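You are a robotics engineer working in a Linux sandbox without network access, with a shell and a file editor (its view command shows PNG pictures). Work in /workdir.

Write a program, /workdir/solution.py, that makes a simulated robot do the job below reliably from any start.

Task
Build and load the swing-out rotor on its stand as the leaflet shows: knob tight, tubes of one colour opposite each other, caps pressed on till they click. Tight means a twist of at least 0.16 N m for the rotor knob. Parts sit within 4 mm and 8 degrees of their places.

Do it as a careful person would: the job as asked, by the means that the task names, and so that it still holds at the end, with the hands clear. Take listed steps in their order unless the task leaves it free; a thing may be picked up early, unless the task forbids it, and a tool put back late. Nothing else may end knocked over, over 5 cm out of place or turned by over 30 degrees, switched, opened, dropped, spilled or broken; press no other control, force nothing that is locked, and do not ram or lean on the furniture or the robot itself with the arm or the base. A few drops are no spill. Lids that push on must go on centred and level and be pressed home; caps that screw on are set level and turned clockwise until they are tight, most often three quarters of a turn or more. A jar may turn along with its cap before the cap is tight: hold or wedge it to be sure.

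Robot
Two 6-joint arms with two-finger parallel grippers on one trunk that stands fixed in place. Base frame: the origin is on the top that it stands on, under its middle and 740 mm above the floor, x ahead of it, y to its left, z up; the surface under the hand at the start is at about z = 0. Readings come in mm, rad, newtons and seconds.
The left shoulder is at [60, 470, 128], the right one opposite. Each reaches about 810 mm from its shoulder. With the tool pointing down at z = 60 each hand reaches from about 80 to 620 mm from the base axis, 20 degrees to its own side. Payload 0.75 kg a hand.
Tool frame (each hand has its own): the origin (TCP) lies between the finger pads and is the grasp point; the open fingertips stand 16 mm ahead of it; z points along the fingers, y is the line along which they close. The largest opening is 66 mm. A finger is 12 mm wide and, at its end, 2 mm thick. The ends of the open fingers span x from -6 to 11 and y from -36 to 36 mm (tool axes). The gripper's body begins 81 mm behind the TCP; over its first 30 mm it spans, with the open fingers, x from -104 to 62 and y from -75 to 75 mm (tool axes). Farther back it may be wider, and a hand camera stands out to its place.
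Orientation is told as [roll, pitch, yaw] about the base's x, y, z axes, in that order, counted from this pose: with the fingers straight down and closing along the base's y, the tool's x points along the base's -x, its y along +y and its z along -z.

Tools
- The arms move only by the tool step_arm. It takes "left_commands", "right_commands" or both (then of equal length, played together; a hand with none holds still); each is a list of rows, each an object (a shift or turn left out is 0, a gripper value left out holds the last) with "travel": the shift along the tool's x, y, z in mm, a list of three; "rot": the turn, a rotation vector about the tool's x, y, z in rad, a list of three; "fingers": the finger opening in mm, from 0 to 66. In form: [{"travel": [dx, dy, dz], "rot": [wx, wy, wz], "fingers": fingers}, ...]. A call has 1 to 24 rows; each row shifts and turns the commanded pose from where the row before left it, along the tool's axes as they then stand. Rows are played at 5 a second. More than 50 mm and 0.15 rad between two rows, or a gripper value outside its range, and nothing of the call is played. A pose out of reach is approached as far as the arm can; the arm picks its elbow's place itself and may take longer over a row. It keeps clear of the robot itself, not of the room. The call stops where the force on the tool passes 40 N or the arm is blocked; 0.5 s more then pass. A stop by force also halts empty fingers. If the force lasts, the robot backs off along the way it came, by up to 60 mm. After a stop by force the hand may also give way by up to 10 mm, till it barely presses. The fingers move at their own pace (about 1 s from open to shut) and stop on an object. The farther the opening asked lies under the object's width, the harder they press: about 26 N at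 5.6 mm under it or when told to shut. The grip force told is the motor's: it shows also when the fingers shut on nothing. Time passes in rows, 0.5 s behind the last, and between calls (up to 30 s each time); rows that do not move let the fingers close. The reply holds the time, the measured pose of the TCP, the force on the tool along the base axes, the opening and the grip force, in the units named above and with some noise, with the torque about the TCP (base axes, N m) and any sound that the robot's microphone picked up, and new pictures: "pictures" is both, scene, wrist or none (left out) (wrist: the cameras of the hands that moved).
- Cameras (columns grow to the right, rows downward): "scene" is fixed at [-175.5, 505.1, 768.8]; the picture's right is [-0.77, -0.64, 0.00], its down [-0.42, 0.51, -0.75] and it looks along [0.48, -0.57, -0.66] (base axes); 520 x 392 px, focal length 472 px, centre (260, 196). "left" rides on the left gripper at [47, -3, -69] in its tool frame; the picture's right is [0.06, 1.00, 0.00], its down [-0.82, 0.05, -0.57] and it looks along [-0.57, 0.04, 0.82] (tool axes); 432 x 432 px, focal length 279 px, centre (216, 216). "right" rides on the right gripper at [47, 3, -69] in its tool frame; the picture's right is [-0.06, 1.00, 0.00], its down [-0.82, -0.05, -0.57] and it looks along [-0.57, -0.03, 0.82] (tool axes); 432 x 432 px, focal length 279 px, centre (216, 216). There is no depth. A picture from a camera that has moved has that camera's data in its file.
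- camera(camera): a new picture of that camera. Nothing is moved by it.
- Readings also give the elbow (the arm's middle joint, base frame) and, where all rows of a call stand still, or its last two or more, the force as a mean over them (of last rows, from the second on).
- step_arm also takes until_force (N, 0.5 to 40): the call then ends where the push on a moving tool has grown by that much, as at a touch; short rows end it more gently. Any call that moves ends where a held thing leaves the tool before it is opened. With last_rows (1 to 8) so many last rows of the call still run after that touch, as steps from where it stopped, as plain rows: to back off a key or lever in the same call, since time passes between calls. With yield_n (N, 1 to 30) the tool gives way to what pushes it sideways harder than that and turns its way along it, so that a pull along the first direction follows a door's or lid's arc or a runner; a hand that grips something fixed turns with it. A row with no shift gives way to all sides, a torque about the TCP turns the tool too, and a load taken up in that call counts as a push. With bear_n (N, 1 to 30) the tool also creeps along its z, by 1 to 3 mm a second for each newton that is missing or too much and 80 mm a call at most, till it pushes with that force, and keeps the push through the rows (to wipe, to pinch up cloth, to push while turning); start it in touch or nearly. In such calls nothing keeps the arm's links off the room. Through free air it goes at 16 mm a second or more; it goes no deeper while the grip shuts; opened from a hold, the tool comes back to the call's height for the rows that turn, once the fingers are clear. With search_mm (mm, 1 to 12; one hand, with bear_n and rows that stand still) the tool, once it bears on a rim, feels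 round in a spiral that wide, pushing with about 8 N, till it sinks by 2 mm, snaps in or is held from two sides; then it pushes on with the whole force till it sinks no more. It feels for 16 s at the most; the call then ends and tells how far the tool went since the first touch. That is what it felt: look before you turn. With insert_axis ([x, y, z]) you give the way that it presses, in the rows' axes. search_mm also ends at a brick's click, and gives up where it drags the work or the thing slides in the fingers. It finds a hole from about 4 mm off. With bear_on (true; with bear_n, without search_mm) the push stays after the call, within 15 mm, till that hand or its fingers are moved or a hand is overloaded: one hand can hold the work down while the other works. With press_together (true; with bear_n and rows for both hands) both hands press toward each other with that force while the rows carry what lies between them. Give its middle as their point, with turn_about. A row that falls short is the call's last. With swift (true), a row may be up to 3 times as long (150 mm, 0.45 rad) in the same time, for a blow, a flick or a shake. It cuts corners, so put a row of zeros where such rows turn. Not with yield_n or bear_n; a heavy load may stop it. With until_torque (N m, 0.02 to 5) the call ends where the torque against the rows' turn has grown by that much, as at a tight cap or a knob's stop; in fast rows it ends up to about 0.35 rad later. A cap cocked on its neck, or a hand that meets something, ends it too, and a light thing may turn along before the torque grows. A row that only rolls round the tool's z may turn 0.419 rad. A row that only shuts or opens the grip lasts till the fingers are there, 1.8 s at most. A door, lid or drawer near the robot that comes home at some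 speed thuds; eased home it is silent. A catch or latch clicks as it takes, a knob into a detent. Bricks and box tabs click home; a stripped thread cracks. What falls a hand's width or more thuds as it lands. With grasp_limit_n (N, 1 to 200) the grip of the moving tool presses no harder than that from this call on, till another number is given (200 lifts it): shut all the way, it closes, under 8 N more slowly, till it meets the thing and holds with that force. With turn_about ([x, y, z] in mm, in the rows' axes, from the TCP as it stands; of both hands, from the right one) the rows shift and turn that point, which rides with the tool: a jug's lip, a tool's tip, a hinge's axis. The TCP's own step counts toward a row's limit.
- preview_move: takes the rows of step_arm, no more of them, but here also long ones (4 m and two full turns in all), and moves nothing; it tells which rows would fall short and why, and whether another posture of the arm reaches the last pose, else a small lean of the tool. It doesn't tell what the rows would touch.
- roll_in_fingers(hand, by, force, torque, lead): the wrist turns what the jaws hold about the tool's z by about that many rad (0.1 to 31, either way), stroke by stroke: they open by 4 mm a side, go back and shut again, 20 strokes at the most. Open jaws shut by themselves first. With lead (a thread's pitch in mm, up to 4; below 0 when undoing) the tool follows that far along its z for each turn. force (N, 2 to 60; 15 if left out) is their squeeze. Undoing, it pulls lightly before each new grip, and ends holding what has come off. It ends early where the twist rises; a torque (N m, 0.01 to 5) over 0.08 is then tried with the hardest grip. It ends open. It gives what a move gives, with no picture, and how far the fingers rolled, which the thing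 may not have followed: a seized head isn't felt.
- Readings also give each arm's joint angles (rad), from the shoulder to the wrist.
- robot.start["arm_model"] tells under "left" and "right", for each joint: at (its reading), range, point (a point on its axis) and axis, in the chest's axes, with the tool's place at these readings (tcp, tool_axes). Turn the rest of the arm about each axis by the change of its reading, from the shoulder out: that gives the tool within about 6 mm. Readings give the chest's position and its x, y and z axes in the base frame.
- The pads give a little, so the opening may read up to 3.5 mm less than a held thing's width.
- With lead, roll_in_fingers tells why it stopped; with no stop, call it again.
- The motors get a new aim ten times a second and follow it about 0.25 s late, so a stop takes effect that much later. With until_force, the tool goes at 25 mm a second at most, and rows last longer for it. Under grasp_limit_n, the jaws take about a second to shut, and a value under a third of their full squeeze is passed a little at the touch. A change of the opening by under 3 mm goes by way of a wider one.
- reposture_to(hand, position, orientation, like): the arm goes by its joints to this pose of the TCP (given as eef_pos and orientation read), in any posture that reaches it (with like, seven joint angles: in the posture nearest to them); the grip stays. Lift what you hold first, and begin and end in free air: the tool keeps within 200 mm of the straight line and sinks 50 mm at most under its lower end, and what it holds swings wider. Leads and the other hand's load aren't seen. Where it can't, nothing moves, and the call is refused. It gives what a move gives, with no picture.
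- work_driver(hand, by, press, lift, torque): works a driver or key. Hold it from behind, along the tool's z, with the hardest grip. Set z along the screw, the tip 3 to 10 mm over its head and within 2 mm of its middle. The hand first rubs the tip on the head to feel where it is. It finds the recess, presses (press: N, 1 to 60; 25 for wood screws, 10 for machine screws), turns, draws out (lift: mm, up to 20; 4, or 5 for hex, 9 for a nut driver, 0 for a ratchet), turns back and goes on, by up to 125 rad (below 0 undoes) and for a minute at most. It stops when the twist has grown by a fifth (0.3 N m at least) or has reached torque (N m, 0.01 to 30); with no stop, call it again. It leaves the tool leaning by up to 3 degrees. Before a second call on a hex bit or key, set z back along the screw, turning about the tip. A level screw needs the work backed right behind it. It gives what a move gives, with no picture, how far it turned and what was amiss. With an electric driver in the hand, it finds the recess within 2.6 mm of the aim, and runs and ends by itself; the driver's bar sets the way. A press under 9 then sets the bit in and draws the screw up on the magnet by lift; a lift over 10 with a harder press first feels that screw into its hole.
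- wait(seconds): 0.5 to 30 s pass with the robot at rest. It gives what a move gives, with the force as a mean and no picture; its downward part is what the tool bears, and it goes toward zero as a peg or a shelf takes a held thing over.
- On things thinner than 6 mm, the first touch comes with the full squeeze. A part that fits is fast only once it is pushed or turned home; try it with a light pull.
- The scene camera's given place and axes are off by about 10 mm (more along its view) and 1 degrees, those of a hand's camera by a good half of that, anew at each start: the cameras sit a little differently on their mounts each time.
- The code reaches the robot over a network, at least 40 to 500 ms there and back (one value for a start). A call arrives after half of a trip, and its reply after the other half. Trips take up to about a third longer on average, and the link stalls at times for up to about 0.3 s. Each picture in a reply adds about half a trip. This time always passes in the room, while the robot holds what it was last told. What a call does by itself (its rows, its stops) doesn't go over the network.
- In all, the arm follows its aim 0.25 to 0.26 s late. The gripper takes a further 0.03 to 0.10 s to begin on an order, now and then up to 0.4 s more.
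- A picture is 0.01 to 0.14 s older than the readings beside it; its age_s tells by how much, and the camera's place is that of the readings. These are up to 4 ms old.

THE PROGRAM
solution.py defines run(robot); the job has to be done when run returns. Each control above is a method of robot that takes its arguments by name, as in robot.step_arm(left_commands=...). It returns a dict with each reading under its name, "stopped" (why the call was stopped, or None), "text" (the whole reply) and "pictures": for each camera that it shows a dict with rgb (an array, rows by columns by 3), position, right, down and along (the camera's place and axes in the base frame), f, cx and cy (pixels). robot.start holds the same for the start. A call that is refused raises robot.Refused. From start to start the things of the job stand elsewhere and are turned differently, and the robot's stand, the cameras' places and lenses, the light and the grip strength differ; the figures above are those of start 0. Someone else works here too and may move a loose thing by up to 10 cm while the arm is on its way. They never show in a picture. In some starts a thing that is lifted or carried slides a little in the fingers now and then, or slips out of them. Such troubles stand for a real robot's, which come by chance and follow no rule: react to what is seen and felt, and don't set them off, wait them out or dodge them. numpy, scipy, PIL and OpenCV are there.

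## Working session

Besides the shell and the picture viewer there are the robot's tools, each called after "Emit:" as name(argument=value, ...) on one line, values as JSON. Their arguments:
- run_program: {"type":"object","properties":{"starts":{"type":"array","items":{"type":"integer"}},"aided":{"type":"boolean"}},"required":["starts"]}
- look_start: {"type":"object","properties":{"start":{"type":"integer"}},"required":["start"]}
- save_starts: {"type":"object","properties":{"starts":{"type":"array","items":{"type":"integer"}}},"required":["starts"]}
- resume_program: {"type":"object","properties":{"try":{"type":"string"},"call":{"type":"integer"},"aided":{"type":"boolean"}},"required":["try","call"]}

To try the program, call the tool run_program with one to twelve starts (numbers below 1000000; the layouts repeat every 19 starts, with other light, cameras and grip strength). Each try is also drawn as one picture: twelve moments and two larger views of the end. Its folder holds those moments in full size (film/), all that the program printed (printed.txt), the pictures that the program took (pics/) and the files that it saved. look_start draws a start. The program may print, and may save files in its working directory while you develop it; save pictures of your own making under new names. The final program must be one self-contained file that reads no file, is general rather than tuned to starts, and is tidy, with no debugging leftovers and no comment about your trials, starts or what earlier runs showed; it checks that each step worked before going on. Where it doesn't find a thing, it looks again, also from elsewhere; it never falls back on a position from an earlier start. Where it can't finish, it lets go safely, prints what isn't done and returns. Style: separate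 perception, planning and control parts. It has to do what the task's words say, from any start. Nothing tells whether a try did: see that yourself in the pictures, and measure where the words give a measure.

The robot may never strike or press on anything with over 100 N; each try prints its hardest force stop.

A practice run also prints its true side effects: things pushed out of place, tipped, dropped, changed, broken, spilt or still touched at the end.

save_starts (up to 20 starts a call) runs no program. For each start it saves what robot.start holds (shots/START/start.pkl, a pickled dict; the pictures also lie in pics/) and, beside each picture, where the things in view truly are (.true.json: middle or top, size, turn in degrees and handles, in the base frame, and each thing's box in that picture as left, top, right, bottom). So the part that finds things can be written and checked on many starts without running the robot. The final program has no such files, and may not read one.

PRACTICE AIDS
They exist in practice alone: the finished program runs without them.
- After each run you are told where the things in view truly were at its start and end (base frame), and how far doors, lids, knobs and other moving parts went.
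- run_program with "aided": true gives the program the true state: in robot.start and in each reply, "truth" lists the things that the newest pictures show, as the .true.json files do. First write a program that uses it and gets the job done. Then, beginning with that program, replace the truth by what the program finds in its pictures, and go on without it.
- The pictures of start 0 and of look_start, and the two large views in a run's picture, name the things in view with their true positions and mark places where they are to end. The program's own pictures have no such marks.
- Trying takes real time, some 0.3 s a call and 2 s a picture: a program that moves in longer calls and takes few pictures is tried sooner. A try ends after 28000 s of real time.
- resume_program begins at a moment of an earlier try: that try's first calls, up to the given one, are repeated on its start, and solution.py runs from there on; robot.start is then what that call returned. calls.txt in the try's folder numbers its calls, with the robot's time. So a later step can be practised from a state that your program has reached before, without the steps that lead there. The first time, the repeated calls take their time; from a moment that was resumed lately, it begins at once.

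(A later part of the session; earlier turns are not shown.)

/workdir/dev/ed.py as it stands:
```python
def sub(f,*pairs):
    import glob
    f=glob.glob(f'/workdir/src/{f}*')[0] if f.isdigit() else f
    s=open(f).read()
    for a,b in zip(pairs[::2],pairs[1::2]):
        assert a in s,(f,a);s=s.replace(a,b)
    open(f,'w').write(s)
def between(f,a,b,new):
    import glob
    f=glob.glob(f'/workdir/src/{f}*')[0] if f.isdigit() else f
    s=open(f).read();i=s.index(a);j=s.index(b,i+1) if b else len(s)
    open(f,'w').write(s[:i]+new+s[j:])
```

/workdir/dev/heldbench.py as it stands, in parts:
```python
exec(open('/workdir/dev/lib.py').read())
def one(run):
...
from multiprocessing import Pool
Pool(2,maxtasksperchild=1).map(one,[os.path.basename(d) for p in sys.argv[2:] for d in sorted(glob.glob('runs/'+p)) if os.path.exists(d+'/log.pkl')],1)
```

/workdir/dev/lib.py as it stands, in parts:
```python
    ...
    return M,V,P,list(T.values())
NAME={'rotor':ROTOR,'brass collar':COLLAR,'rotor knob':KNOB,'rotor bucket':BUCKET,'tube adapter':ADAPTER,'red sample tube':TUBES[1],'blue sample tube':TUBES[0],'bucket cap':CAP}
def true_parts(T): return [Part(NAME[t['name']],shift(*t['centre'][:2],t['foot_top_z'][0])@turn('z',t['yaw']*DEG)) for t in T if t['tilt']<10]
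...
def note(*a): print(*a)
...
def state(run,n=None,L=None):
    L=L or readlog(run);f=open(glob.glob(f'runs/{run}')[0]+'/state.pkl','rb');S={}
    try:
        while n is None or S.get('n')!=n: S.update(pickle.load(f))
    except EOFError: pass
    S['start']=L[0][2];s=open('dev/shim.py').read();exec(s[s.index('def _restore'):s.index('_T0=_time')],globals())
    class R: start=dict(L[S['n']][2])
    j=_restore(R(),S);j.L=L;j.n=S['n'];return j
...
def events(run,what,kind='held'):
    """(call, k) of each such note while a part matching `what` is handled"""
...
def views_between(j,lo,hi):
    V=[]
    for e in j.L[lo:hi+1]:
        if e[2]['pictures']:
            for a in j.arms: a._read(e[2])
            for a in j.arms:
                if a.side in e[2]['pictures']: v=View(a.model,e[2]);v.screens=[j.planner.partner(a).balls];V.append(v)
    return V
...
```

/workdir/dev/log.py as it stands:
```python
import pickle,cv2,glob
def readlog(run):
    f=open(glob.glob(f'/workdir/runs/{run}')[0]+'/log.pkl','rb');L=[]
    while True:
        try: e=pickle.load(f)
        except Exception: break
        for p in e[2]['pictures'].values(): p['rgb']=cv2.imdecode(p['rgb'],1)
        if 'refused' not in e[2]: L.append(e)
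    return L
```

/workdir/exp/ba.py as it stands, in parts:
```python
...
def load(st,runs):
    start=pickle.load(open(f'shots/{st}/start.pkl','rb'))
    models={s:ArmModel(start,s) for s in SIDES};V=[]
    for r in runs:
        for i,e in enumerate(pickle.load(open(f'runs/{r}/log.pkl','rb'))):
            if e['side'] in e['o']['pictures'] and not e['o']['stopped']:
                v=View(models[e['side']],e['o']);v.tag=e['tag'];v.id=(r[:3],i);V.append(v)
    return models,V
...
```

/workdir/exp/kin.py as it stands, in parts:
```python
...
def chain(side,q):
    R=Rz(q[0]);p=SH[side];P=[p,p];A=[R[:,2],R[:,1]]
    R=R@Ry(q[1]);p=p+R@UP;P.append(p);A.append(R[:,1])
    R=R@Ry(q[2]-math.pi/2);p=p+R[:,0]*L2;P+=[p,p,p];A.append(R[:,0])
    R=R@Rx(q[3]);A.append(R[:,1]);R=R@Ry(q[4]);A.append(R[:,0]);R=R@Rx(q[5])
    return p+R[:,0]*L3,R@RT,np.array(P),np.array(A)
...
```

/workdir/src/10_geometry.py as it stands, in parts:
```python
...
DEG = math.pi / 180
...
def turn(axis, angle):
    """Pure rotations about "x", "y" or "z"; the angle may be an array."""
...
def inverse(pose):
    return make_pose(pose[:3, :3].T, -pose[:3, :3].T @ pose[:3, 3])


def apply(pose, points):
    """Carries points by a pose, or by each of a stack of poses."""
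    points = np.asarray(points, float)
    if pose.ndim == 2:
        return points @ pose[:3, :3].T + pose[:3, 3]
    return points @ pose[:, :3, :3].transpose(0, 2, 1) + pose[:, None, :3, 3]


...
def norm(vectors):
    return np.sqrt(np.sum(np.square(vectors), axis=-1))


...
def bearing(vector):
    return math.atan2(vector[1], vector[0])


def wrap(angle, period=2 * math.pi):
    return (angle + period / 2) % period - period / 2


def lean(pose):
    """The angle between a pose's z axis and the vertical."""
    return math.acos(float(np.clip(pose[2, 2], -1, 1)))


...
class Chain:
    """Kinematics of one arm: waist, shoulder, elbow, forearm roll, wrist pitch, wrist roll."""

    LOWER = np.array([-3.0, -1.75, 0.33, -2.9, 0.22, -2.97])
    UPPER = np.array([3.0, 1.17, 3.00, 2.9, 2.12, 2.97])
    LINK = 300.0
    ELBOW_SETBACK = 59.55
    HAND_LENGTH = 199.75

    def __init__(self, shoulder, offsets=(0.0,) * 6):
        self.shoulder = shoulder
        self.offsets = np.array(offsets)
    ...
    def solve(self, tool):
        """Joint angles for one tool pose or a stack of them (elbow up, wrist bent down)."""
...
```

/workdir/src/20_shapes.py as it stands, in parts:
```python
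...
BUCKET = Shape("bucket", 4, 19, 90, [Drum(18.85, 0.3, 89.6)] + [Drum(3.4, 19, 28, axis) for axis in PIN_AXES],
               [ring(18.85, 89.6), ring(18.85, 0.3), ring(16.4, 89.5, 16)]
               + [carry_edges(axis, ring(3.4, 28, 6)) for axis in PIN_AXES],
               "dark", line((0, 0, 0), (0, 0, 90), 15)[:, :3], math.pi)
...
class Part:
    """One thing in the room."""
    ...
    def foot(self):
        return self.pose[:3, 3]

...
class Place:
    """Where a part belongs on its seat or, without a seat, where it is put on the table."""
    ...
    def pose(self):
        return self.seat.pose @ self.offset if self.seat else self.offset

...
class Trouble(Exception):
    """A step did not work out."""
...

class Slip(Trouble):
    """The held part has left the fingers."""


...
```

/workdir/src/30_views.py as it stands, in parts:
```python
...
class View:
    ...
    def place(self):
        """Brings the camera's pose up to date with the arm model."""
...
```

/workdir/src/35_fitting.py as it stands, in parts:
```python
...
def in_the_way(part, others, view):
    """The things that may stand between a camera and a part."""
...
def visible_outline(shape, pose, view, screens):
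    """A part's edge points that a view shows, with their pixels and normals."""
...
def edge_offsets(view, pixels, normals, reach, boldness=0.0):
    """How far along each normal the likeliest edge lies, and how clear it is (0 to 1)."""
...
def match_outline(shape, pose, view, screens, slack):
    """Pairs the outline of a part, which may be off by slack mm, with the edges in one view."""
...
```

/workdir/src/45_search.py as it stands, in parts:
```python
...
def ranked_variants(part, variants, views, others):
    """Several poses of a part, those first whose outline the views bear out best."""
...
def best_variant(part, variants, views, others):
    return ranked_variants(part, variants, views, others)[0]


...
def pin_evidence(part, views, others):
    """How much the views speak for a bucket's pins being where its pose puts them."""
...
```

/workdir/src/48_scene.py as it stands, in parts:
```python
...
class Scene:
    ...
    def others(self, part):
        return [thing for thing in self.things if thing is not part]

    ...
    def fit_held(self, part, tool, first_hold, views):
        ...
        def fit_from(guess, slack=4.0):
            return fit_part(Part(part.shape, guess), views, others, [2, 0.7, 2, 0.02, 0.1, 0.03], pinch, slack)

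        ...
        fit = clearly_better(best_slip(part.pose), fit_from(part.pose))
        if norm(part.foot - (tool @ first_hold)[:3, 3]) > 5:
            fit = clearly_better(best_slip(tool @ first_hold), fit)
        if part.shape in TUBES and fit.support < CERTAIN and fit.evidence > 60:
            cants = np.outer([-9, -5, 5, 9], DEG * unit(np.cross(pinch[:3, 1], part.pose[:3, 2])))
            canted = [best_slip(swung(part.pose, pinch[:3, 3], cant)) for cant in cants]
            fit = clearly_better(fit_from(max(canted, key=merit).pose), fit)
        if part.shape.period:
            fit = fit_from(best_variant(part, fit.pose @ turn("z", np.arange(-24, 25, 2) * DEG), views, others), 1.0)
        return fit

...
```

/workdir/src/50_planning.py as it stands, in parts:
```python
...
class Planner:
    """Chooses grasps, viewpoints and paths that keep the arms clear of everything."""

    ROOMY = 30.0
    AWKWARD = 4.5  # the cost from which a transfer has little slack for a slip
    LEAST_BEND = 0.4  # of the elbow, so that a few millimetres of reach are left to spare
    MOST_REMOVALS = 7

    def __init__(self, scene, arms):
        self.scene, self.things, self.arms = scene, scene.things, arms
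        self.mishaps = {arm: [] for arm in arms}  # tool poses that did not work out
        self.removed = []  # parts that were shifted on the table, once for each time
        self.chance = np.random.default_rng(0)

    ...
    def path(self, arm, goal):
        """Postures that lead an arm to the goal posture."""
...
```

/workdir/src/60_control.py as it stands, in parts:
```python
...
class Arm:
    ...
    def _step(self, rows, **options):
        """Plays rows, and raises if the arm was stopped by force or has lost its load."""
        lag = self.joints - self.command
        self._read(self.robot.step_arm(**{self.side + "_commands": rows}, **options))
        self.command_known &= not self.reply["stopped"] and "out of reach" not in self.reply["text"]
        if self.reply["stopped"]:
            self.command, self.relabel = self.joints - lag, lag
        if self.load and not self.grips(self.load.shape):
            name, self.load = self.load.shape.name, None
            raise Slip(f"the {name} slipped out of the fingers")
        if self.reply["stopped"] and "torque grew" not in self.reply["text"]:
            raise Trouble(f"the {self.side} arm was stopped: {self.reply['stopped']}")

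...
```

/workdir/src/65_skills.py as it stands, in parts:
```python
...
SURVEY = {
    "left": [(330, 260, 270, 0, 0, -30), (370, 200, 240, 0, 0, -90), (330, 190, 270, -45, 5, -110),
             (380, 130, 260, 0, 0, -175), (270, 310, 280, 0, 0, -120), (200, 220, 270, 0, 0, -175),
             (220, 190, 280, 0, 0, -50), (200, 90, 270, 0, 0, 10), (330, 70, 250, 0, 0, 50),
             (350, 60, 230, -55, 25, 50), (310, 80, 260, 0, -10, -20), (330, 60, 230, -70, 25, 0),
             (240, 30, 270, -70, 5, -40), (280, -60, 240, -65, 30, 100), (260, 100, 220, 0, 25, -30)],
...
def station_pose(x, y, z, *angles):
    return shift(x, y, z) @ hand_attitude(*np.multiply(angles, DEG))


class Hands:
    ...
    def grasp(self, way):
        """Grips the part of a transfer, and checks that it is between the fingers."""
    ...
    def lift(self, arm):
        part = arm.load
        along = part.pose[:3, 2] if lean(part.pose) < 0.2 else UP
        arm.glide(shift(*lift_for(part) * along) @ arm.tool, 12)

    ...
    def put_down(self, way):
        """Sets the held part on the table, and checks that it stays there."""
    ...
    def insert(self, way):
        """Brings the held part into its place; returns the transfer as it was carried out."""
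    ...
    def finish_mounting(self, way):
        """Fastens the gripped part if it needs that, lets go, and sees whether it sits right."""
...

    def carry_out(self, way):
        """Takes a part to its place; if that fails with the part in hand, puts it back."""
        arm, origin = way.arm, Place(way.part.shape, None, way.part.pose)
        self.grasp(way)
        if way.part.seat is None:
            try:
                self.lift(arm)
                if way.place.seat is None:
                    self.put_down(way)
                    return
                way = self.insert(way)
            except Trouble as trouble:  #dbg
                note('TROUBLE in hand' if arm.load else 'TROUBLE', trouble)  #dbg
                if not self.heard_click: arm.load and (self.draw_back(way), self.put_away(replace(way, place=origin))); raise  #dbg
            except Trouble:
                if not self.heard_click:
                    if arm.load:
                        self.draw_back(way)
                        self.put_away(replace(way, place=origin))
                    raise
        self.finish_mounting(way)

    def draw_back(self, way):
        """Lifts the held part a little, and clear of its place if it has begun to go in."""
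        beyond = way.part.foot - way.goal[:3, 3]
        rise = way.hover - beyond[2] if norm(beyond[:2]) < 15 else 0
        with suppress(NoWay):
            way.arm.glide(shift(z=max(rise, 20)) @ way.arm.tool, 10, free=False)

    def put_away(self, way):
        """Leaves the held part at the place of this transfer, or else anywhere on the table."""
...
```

View /workdir/v/m.jpg

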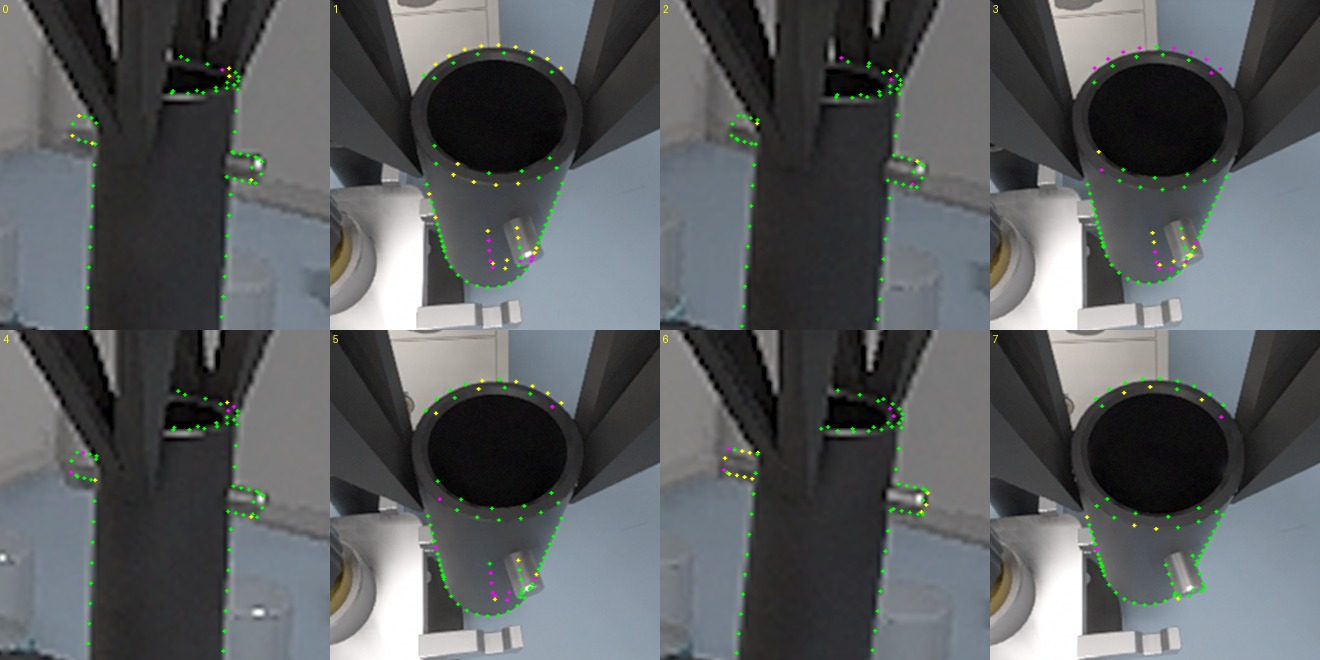

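```bash
cd /workdir; cat > dev/spinbench.py <<'E'
exec(open('/workdir/dev/lib.py').read())
def one(run):
    L=readlog(run);out=[]
    for n,k in events(run,'bucket'):
        j=state(run,n,L);a=[a for a in j.arms if a.load]
        if not a: continue
        a=a[0];p=a.load;V=views_between(j,n-1,n);O=j.scene.others(p)
        T=[t for c in (n-1,n) for t in L[c][2].get('truth') or [] if t['name']=='rotor bucket' and norm(t['centre']-p.middle)<25]
        if not T or p.foot[2]<90 or lean(p.pose)>.1: continue
        A=np.arange(-24,25,2);P=p.pose@turn('z',A*DEG);err=wrap(bearing(p.pose[:,0])-T[0]['yaw']*DEG,math.pi)/DEG
        scr=[in_the_way(p,O,v) for v in V];E=[]
        for q in P:
            row=[sum(m.hits-.4*len(m.points) for v,s in zip(V,scr) for m in [match_outline(BUCKET,q,v,s,0)]),pin_evidence(Part(BUCKET,q),V,O)]
            for reach,b in ((1.5,1),(2,1),(2,2),(1.5,.5)):
                t=0
                for v,s in zip(V,scr):
                    pts,px,nr=visible_outline(BUCKET,q,v,s);on=norm(apply(inverse(q),pts)[:,:2])>20
                    if on.any(): t+=np.sum(edge_offsets(v,px[on],nr[on],reach,b)[1]-.35)
                row.append(t)
            E.append(row)
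        out.append((run,n,err,np.array(E)))
    return out
from multiprocessing import Pool
O=sum(Pool(2,maxtasksperchild=1).map(one,[os.path.basename(d) for p in sys.argv[1:] for d in sorted(glob.glob('runs/'+p)) if os.path.exists(d+'/log.pkl')],1),[])
pickle.dump(O,open('/tmp/spin.pkl','wb'))
E
OMP_NUM_THREADS=1 timeout 570 python3 dev/spinbench.py '03*' '027*' '022*'; cat > /tmp/s.py <<'E'
import pickle,numpy as np
from scipy.ndimage import gaussian_filter1d as G
O=pickle.load(open('/tmp/spin.pkl','rb'));A=np.arange(-24,25,2);e0=np.array([o[2] for o in O]);E=np.array([o[3] for o in O])
def rep(n,e): print(n,len(e),'rms %.1f'%np.sqrt((e**2).mean()),'>4',(abs(e)>4).sum(),'>6',(abs(e)>6).sum(),'max',np.sort(abs(e))[-4:].round())
rep('logged',e0)
for s in (.01,1,1.5):
  for k in range(6): rep(f'{k} s{s}',e0+A[G(E[...,k],s,axis=1).argmax(1)])
  rep(f'0+1 s{s}',e0+A[G(E[...,0]+E[...,1],s,axis=1).argmax(1)])
E
python3 /tmp/s.py
```

```text
logged 125 rms 2.5 >4 8 >6 6 max [ 9. 12. 12. 12.]
0 s0.01 125 rms 2.5 >4 9 >6 6 max [ 9. 12. 12. 12.]
1 s0.01 125 rms 1.1 >4 2 >6 1 max [2. 3. 5. 6.]
2 s0.01 125 rms 1.2 >4 3 >6 1 max [3. 5. 5. 6.]
3 s0.01 125 rms 1.2 >4 3 >6 1 max [3. 5. 5. 6.]
4 s0.01 125 rms 1.3 >4 4 >6 1 max [5. 5. 5. 6.]
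5 s0.01 125 rms 1.2 >4 3 >6 1 max [3. 5. 5. 6.]
0+1 s0.01 125 rms 0.9 >4 1 >6 0 max [2. 3. 3. 5.]
0 s1 125 rms 2.5 >4 10 >6 7 max [ 9. 10. 10. 12.]
1 s1 125 rms 1.3 >4 3 >6 2 max [3. 5. 6. 7.]
2 s1 125 rms 1.3 >4 3 >6 1 max [3. 5. 5. 6.]
3 s1 125 rms 1.2 >4 3 >6 1 max [3. 5. 5. 6.]
4 s1 125 rms 1.3 >4 2 >6 1 max [3. 3. 5. 6.]
5 s1 125 rms 1.3 >4 3 >6 1 max [3. 5. 5. 6.]
0+1 s1 125 rms 1.6 >4 3 >6 3 max [ 4.  7.  8. 10.]
0 s1.5 125 rms 2.8 >4 11 >6 8 max [ 9. 10. 10. 12.]
1 s1.5 125 rms 1.6 >4 3 >6 2 max [3. 5. 7. 8.]
2 s1.5 125 rms 1.3 >4 2 >6 1 max [3. 3. 5. 6.]
3 s1.5 125 rms 1.3 >4 2 >6 1 max [3. 3. 5. 6.]
4 s1.5 125 rms 1.6 >4 3 >6 2 max [4. 5. 6. 8.]
5 s1.5 125 rms 1.3 >4 3 >6 1 max [3. 5. 5. 6.]
0+1 s1.5 125 rms 1.9 >4 4 >6 3 max [ 5.  7.  8. 10.]
```

```bash
cd /workdir; cat > /tmp/e.py <<'E'
exec(open('/workdir/dev/ed.py').read())
sub('48','''            fit = fit_from(best_variant(part, fit.pose @ turn("z", np.arange(-24, 25, 2) * DEG), views, others), 1.0)
''','''            spins = ranked_variants(part, fit.pose @ turn("z", np.arange(-24, 25, 2) * DEG), views, others)
            if part.shape is BUCKET:
                spins.sort(key=lambda pose: -pin_evidence(Part(BUCKET, pose), views, others))
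            fit = fit_from(spins[0], 1.0)
''')
sub('10','-1.75, 0.33,','-1.75, 0.40,')
sub('50','LEAST_BEND = 0.4 ','LEAST_BEND = 0.45 ')
sub('20','''class Slip(Trouble):''','''class Bump(Trouble):
    """An arm was stopped by force."""


class Slip(Trouble):''')
sub('60','''raise Trouble(f"the {self.side} arm was stopped''','''raise Bump(f"the {self.side} arm was stopped''')
between('65','''    def carry_out(self, way):''','''    def draw_back''','''    def carry_out(self, way):
        """Takes a part to its place; if that fails with the part in hand, puts it back."""
        origin = Place(way.part.shape, None, way.part.pose)
        self.grasp(way)
        if way.part.seat is None:
            try:
                self.lift(way.arm)
                if way.place.seat is None:
                    self.put_down(way)
                    return
                way = self.insert(way)
            except Trouble:
                note('TROUBLE in hand' if way.arm.load else 'TROUBLE', __import__('sys').exc_info()[1])  #dbg
                if not self.heard_click:
                    self.give_up(way, origin)
                    raise
        self.finish_mounting(way)

    def give_up(self, way, origin):
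        """Frees the hand after a failed transfer, without dropping the part."""
        for _ in range(4):
            with suppress(Bump):
                if way.arm.load:
                    self.draw_back(way)
                    self.put_away(replace(way, place=origin))

''')
E
python3 /tmp/e.py; cat > /tmp/t5.py <<'E'
exec(open('/workdir/dev/lib.py').read())
j=state('031_start144',110)
for a in j.arms: print([round(float(a.model.chain.solve(station_pose(*s))[2]),2) for s in SURVEY[a.side]])
E
python3 /tmp/t5.py;  OMP_NUM_THREADS=1 timeout 560 python3 dev/dryplan.py '031*' '030_start13*' '022_start9[12]' 2>&1 | cut -c10-230
```

```text
[1.49, 1.3, 1.38, 0.86, 1.72, 1.69, 1.53, 1.21, 0.78, 1.37, 0.73, 1.41, 0.88, 1.04, 1.54]
[1.59, 1.64, 1.47, 1.22, 1.85, 1.32, 1.39, 1.32, 1.53, 1.23, 1.08, 1.61, 1.17, 1.11, 1.24, 1.56, 1.42, 1.45, 1.02, 1.19]
139 6 [ 398. -140.] bu*R1 bu*R1 ca*R1! roR4 coR2 knR1 buR2 buR2 buR1 buR1 adR1 adR1 adR1 adR1 blR2 reR2 reR2 blR1 caR2 caR2 caR1 caR1 117s
138 5 [347. -91.] bu*R1 roL3 ca*R2 coR2 knR1 buR2 buR2 buR1 buR1 adR2 adR2 adR1 adR1 reL2 blR2 blR1 reR2 caR2 caR1 caR1 caR1 121s
141 8 [299. -88.] bu*R1 ca*R1! co*L2! roR2 coL2 knR1 buR2 buR2 buR1 buR1 adR1 adR1 adR1 adR1 reL2 blR2 blR2 reR2 caR2 caR1 caR1 caR1 111s
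140 7 [339. -90.] ad*R1! bu*R1 kn*R1! co*L2 roL3 coR2 knR1 buR2 buR2 buR1 buR1 adR1 adR1 adR1 adR1 re>L2 reR2 blL2 reL2 blR2 caR2 caR1 caR1 caR1 126s
142 9 [ 400. -142.] bu*R1 bu*R1 kn*R1! roR3 coR2 knR1 buR2 buR2 buR1 buR1 adR4 adR1 adR1 adR1 blR1 reR2 reR1 blR1 caR1 caR1 caR1 caR1 80s
143 10 [394. -89.] bu*R1 bu*R1 roL3 coR2 knR1 buL2 buR2 buR1 buR1 adR2 adR2 adR1 adR1 reL2 blR2 blR2 reR3 caR2 caR1 caR1 caR1 71s
145 12 [ 399. -135.] bu*R1 ca*R1! kn*R1 roR4 coR3 knR1 buR2 buR2 buR2 buR1 adR1 adR1 adR1 adR1 reL3 blR2 reR3 blR2 caR1 caR2 caR1 caR1 79s
144 11 [ 393. -136.] bu*R1 bu*R1 roL4 coR2 knR1 buR2 buR2 buR1 buR1 adR2 adR1 adR1 adR1 reL3 blR2 reR2 blR1 caR1 caR1 caR1 caR1 100s
146 13 [ 397. -190.] bu*R1 kn*R1 co*R2! roR2 coR1 knR1 buR2 buR2 buR1 buR2 adR1 adR1 adR1 adR1 blR1 reR2 reR2! blR1 caR2 caR1 caR1 caR1 90s
147 14 [347. -89.] ad*R1 ad*R1! ad*R1 ca*R1 co*R2 roL2 coR1 kn*R2 knR1 buR3 buR2 buR1 buR1 adR1 adR1 adR1 adR1 reL2 blR2 blR1 reR2 caR1 caR1 caR1 caR1 105s
131 17 [400. -91.] kn*R1 roL3 coR1 knR1 buL2 buR2 buR1 buR1 adR2 adR2 adR1 adR1 reL2 blR2 blR2 reR3 caR2 caR2 caR1 caR1 53s
```

```bash
cd /workdir && cat build.sh && ./build.sh final && wc -l solution.py && awk 'length>120' solution.py | wc -l; grep -n "dbg\|note(\|snap(" solution.py; python3 -c "import ast;ast.parse(open('solution.py').read());print('ok')"; grep -n -i "open(\|pickle\|truth\|np.save\|imwrite" solution.py; python3 -m pyflakes solution.py 2>&1 | head
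```

```text
#!/bin/bash
cd /workdir
if [ "$1" = final ]; then cat src/*.py | grep -v '#dbg$' > solution.py; else cat src/*.py $1 dev/shim.py > solution.py; fi
python -m py_compile solution.py && wc -l solution.py
2841 solution.py
2841 solution.py
0
ok
python3.13: No module named pyflakes
```

```bash
cd /workdir && diff bak/final_028.py <(cat src/*.py | grep -v '#dbg$') | head -400
```

```text
124c124
<     LOWER = np.array([-3.0, -1.75, 0.33, -2.9, 0.22, -2.97])
---
>     LOWER = np.array([-3.0, -1.75, 0.40, -2.9, 0.22, -2.97])
337c337
<         return np.vstack([self.outline(eye)[::5, :3] for eye in eyes])
---
>         return np.vstack([np.zeros(3)] + [self.outline(eye)[::5, :3] for eye in eyes])
506a507,510
> class Bump(Trouble):
>     """An arm was stopped by force."""
> 
> 
1376a1381,1383
> # How a part can move in the fingers: down and along the pads in mm, and about the pinch in degrees.
> LARGE_SLIPS = (-6, -3, 0, 3, 6, 9, 12, 16), (0,), (0, -3, 3, -6, 6, -10, 10, -15, 15, -21, 21, -28, 28)
> SMALL_SLIPS = (-3, 0, 3), (-3, 0, 3), (-4, -2, 0, 2, 4)
1553c1560
<     def fit_held(self, part, tool, views):
---
>     def fit_held(self, part, tool, first_hold, views):
1563a1571,1576
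>         def best_of(pose, slides, creeps, swings):
>             slips = [shift(*creep * pinch[:3, 0] - slide * UP) @ swung(pose, pinch[:3, 3], swing * DEG * pinch[:3, 1])
>                      for slide, creep, swing in itertools.product(slides, creeps, swings)]
>             likeliest = ranked_variants(part, slips, views, others)[:4]
>             return max(map(fit_from, [*likeliest, fit_from(pose, 7.5).pose]), key=merit)
> 
1565,1568c1578,1579
<             slips = [shift(z=-slide) @ swung(pose, pinch[:3, 3], swing * DEG * pinch[:3, 1])
<                      for slide in (-6, -3, 0, 3, 6, 9, 12, 16)
<                      for swing in (0, -3, 3, -6, 6, -10, 10, -15, 15, -21, 21, -28, 28)]
<             return max(map(fit_from, ranked_variants(part, slips, views, others)[:4]), key=merit)
---
>             rough = best_of(pose, *LARGE_SLIPS)
>             return max(rough, best_of(rough.pose, *SMALL_SLIPS), key=merit)
1571c1582,1583
<             return rival if merit(rival) > merit(fit) + 0.06 and rival.support > fit.support else fit
---
>             lead = max(0.06, 7 / (1 + rival.evidence))
>             return rival if merit(rival) > merit(fit) + lead and rival.support > fit.support else fit
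1573a1586,1587
>         if norm(part.foot - (tool @ first_hold)[:3, 3]) > 5:
>             fit = clearly_better(best_slip(tool @ first_hold), fit)
1579c1593,1596
<             fit = fit_from(best_variant(part, fit.pose @ turn("z", np.arange(-24, 25, 2) * DEG), views, others), 1.0)
---
>             spins = ranked_variants(part, fit.pose @ turn("z", np.arange(-24, 25, 2) * DEG), views, others)
>             if part.shape is BUCKET:
>                 spins.sort(key=lambda pose: -pin_evidence(Part(BUCKET, pose), views, others))
>             fit = fit_from(spins[0], 1.0)
1763a1781
>     LEAST_BEND = 0.45  # of the elbow, so that a few millimetres of reach are left to spare
1800c1818
<         slack = Chain.slack(postures)
---
>         slack = np.minimum(Chain.slack(postures), postures[:, 2] - self.LEAST_BEND)
2180a2199
>         self.first_hold = np.eye(4)  # the same when it was gripped
2220c2239
<             raise Trouble(f"the {self.side} arm was stopped: {self.reply['stopped']}")
---
>             raise Bump(f"the {self.side} arm was stopped: {self.reply['stopped']}")
2493c2512,2513
<         arm.load, arm.hold = part, centred @ inverse(arm.tool) @ part.pose
---
>         arm.load = part
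>         arm.hold = arm.first_hold = centred @ inverse(arm.tool) @ part.pose
2512,2513c2532,2533
<     def observe_load(self, arm):
<         """Measures how the part sits in the fingers."""
---
>     def observe_load(self, arm, least_hits=0):
>         """Measures how the part sits in the fingers, if enough of its outline is found."""
2515,2516c2535,2536
<         fit = self.scene.fit_held(part, arm.tool, views)
<         if fit.support > 0.35:
---
>         fit = self.scene.fit_held(part, arm.tool, arm.first_hold, views)
>         if fit.support > FAINT and fit.support * fit.evidence > least_hits:
2580c2600
<         self.observe_load(arm)
---
>         self.observe_load(arm, 40 * (arm.load.shape in TUBES))  # its lid alone does not tell how a tube sits
2658c2678
<         arm, origin = way.arm, Place(way.part.shape, None, way.part.pose)
---
>         origin = Place(way.part.shape, None, way.part.pose)
2662c2682
<                 self.lift(arm)
---
>                 self.lift(way.arm)
2669,2670c2689
<                     if arm.load:
<                         self.put_away(replace(way, place=origin))
---
>                     self.give_up(way, origin)
2673a2693,2707
>     def give_up(self, way, origin):
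>         """Frees the hand after a failed transfer, without dropping the part."""
>         for _ in range(4):
>             with suppress(Bump):
>                 if way.arm.load:
>                     self.draw_back(way)
>                     self.put_away(replace(way, place=origin))
> 
>     def draw_back(self, way):
>         """Lifts the held part a little, and clear of its place if it has begun to go in."""
>         beyond = way.part.foot - way.goal[:3, 3]
>         rise = way.hover - beyond[2] if norm(beyond[:2]) < 15 else 0
>         with suppress(NoWay):
>             way.arm.glide(shift(z=max(rise, 20)) @ way.arm.tool, 10, free=False)
> 
2676,2677d2709
<         with suppress(NoWay):
<             way.arm.glide(shift(z=20) @ way.arm.tool)
```

```bash
cd /workdir && cp -r src bak/src_032 && cp solution.py bak/final_032.py && sed -n 2645,2841p solution.py
```

```text
    def centre_bucket(self, arm):
        """Eases a bucket and the rotor, by the gripped cap, into the middle of their play."""
        stand, skew = self.scene.stand.pose, self.scene.skew(arm.load)
        if abs(skew) > DEG:
            self.carry_to(arm, stand @ turn("z", -skew) @ inverse(stand) @ arm.load.pose, 2, free=False)

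    def finish_mounting(self, way):
        """Fastens the gripped part if it needs that, lets go, and sees whether it sits right."""
        arm, part = way.arm, way.part
        part.seat = way.place.seat
        try:
            if part.shape is KNOB:
                part.fastened = self.screw_down(arm)
            if part.shape is CAP and (part.fastened or self.press_home(arm)):
                self.centre_bucket(arm)
        finally:
            self.let_go(arm)
            part.pose = way.goal
            part.fastened |= part.shape is CAP and self.heard_click

        def seen_in_place(views):
            return self.scene.settle_on(part, way.place, views, 0.45) and sits_right(part.pose, way.place)

        top = apply(way.goal, [[0, 0, part.shape.height]])
        seen = seen_in_place(self.look_with_both()) or seen_in_place(self.look_at(top, 3, 200, 45 * DEG, [part]))
        part.fastened &= part.seat is not None and part.foot[2] - way.goal[2, 3] < 2.5
        if not (seen or part.fastened):
            part.seat = None
            raise Trouble(f"the {part.shape.name} does not sit right")

    def carry_out(self, way):
        """Takes a part to its place; if that fails with the part in hand, puts it back."""
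        origin = Place(way.part.shape, None, way.part.pose)
        self.grasp(way)
        if way.part.seat is None:
            try:
                self.lift(way.arm)
                if way.place.seat is None:
                    self.put_down(way)
                    return
                way = self.insert(way)
            except Trouble:
                if not self.heard_click:
                    self.give_up(way, origin)
                    raise
        self.finish_mounting(way)

    def give_up(self, way, origin):
        """Frees the hand after a failed transfer, without dropping the part."""
        for _ in range(4):
            with suppress(Bump):
                if way.arm.load:
                    self.draw_back(way)
                    self.put_away(replace(way, place=origin))

    def draw_back(self, way):
        """Lifts the held part a little, and clear of its place if it has begun to go in."""
        beyond = way.part.foot - way.goal[:3, 3]
        rise = way.hover - beyond[2] if norm(beyond[:2]) < 15 else 0
        with suppress(NoWay):
            way.arm.glide(shift(z=max(rise, 20)) @ way.arm.tool, 10, free=False)

    def put_away(self, way):
        """Leaves the held part at the place of this transfer, or else anywhere on the table."""
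        for place in [way.place, *self.planner.resting_places(way.part), *self.planner.landings(way.arm)]:
            choice = self.planner.adapted(replace(way, place=place))
            with suppress(NoWay):
                if choice:
                    self.put_down(choice)
                    return
        self.lower(way.arm, way.part.pose, np.arange(-10, -way.part.middle[2] - 20, -10))

    def stand_clear(self):
        """Frees both hands and parks them."""
        for arm in self.arms:
            if arm.opening < WIDE_OPEN - 3:
                self.let_go(arm)
        for arm in self.arms:
            self.park(arm)


# ======================================================================================
# The job
# ======================================================================================

class Job:
    """Works through the leaflet, one part at a time, and looks again whenever a step goes wrong."""

    MOST_STEPS = 70
    MOST_TROUBLES = 16
    MOST_SKEW = 1.6 * DEG

    def __init__(self, robot):
        self.robot = robot
        self.arms = [Arm(robot, side) for side in SIDES]
        self.scene = Scene([arm.model for arm in self.arms])
        self.planner = Planner(self.scene, self.arms)
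        self.hands = Hands(self.scene, self.planner)
        self.regripped = []  # mounted parts that were gripped again, once for each time
        self.askew = []  # mounted parts that the last inspection showed out of place
        self.stock_known = False
        self.troubles = 0

    def take_stock(self):
        """Finds all parts, if need be by looking into the corners that the survey leaves out."""
        scene = self.scene
        views = self.hands.survey()
        if scene.stand is None:
            scene.learn(views)
        else:
            scene.update(views)
        if scene.missing() and scene.mounted(ROTOR):
            views += self.hands.look_at_assembly()
            scene.update(views)
        examined, corners = [], []
        while scene.missing() and len(corners) < 6:
            hints = [hint.part for hint in scene.hints
                     if scene.could_be(hint.part) and all(norm(point - hint.part.middle) > 35 for point in examined)]
            if hints and len(examined) < 2 + len(corners):
                examined.append(hints[0].middle)
                views += self.hands.look_at(apply(hints[0].pose, hints[0].shape.colour_points), 3, 190, 55 * DEG)
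            else:
                corners.append(self.planner.blind_spot(scene.unseen_floor(views), corners))
                views += self.hands.look_at(corners[-1][None], 3, 290, 60 * DEG)
            scene.update(views, examined)
        self.stock_known = True

    def next_transfer(self):
        """What to do next, or None when nothing is left."""
        scene = self.scene
        way = first_of(map(self.second_grip, scene.unfastened()))
        if way:
            return way
        if scene.open_places():
            return self.planner.next_transfer(scene.open_places())
        self.askew = scene.inspect(self.hands.look_at_assembly())
        return first_of(self.second_grip(cap) for cap in scene.mounted(CAP) if abs(scene.skew(cap)) > self.MOST_SKEW)

    def second_grip(self, part):
        """A way to grip a mounted part again, or None if that has been tried enough."""
        return self.planner.transfer(part, self.scene.place_of(part)) if self.regripped.count(part) < 3 else None

    def perform(self, way):
        if isinstance(way, Tug):
            self.hands.tug(way)
            self.stock_known = False
        else:
            if way.part.seat:
                self.regripped.append(way.part)
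            self.hands.carry_out(way)

    def learn_from(self, trouble, way):
        """Drops what a trouble has put in doubt, and makes the next attempt a different one."""
        print("Trouble:", trouble)
        self.troubles += 1
        self.stock_known = isinstance(trouble, Outdated)
        if way and not way.part.fastened and (isinstance(trouble, Slip) or way.part.seat):
            self.scene.things.remove(way.part)
        if way and not isinstance(trouble, (Slip, Outdated)):
            self.planner.mishaps[way.arm] += way.tools

    def work(self):
        """Goes on until nothing is left to do, or too much has gone wrong."""
        for _ in range(self.MOST_STEPS):
            way = None
            try:
                if not self.stock_known:
                    self.hands.stand_clear()
                    self.take_stock()
                way = self.next_transfer()
                if way is None:
                    return
                self.perform(way)
            except (Trouble, self.robot.Refused) as trouble:
                self.learn_from(trouble, way)
                if self.troubles > self.MOST_TROUBLES:
                    return

    def undone(self):
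        """What is left to do, in words."""
        lacking = {shape: shape.number - len(self.scene.mounted(shape)) for step in LEAFLET_STEPS for shape in step[0]}
        return ([f"{count} x {shape.name} not in place" for shape, count in lacking.items() if count]
                + [f"{part.shape.name} not fastened" for part in self.scene.unfastened()]
                + [f"{part.shape.name} does not sit right" for part in self.askew])


def run(robot):
    job = Job(robot)
    try:
        job.work()
    except Exception as error:  # whatever it is, the hands must still let go and stand clear
        print("Stopped by an error:", repr(error))
    with suppress(Trouble, robot.Refused):
        job.hands.stand_clear()
    undone = job.undone()
    print("Not done: " + "; ".join(undone) if undone else "The rotor is built and loaded.")
```

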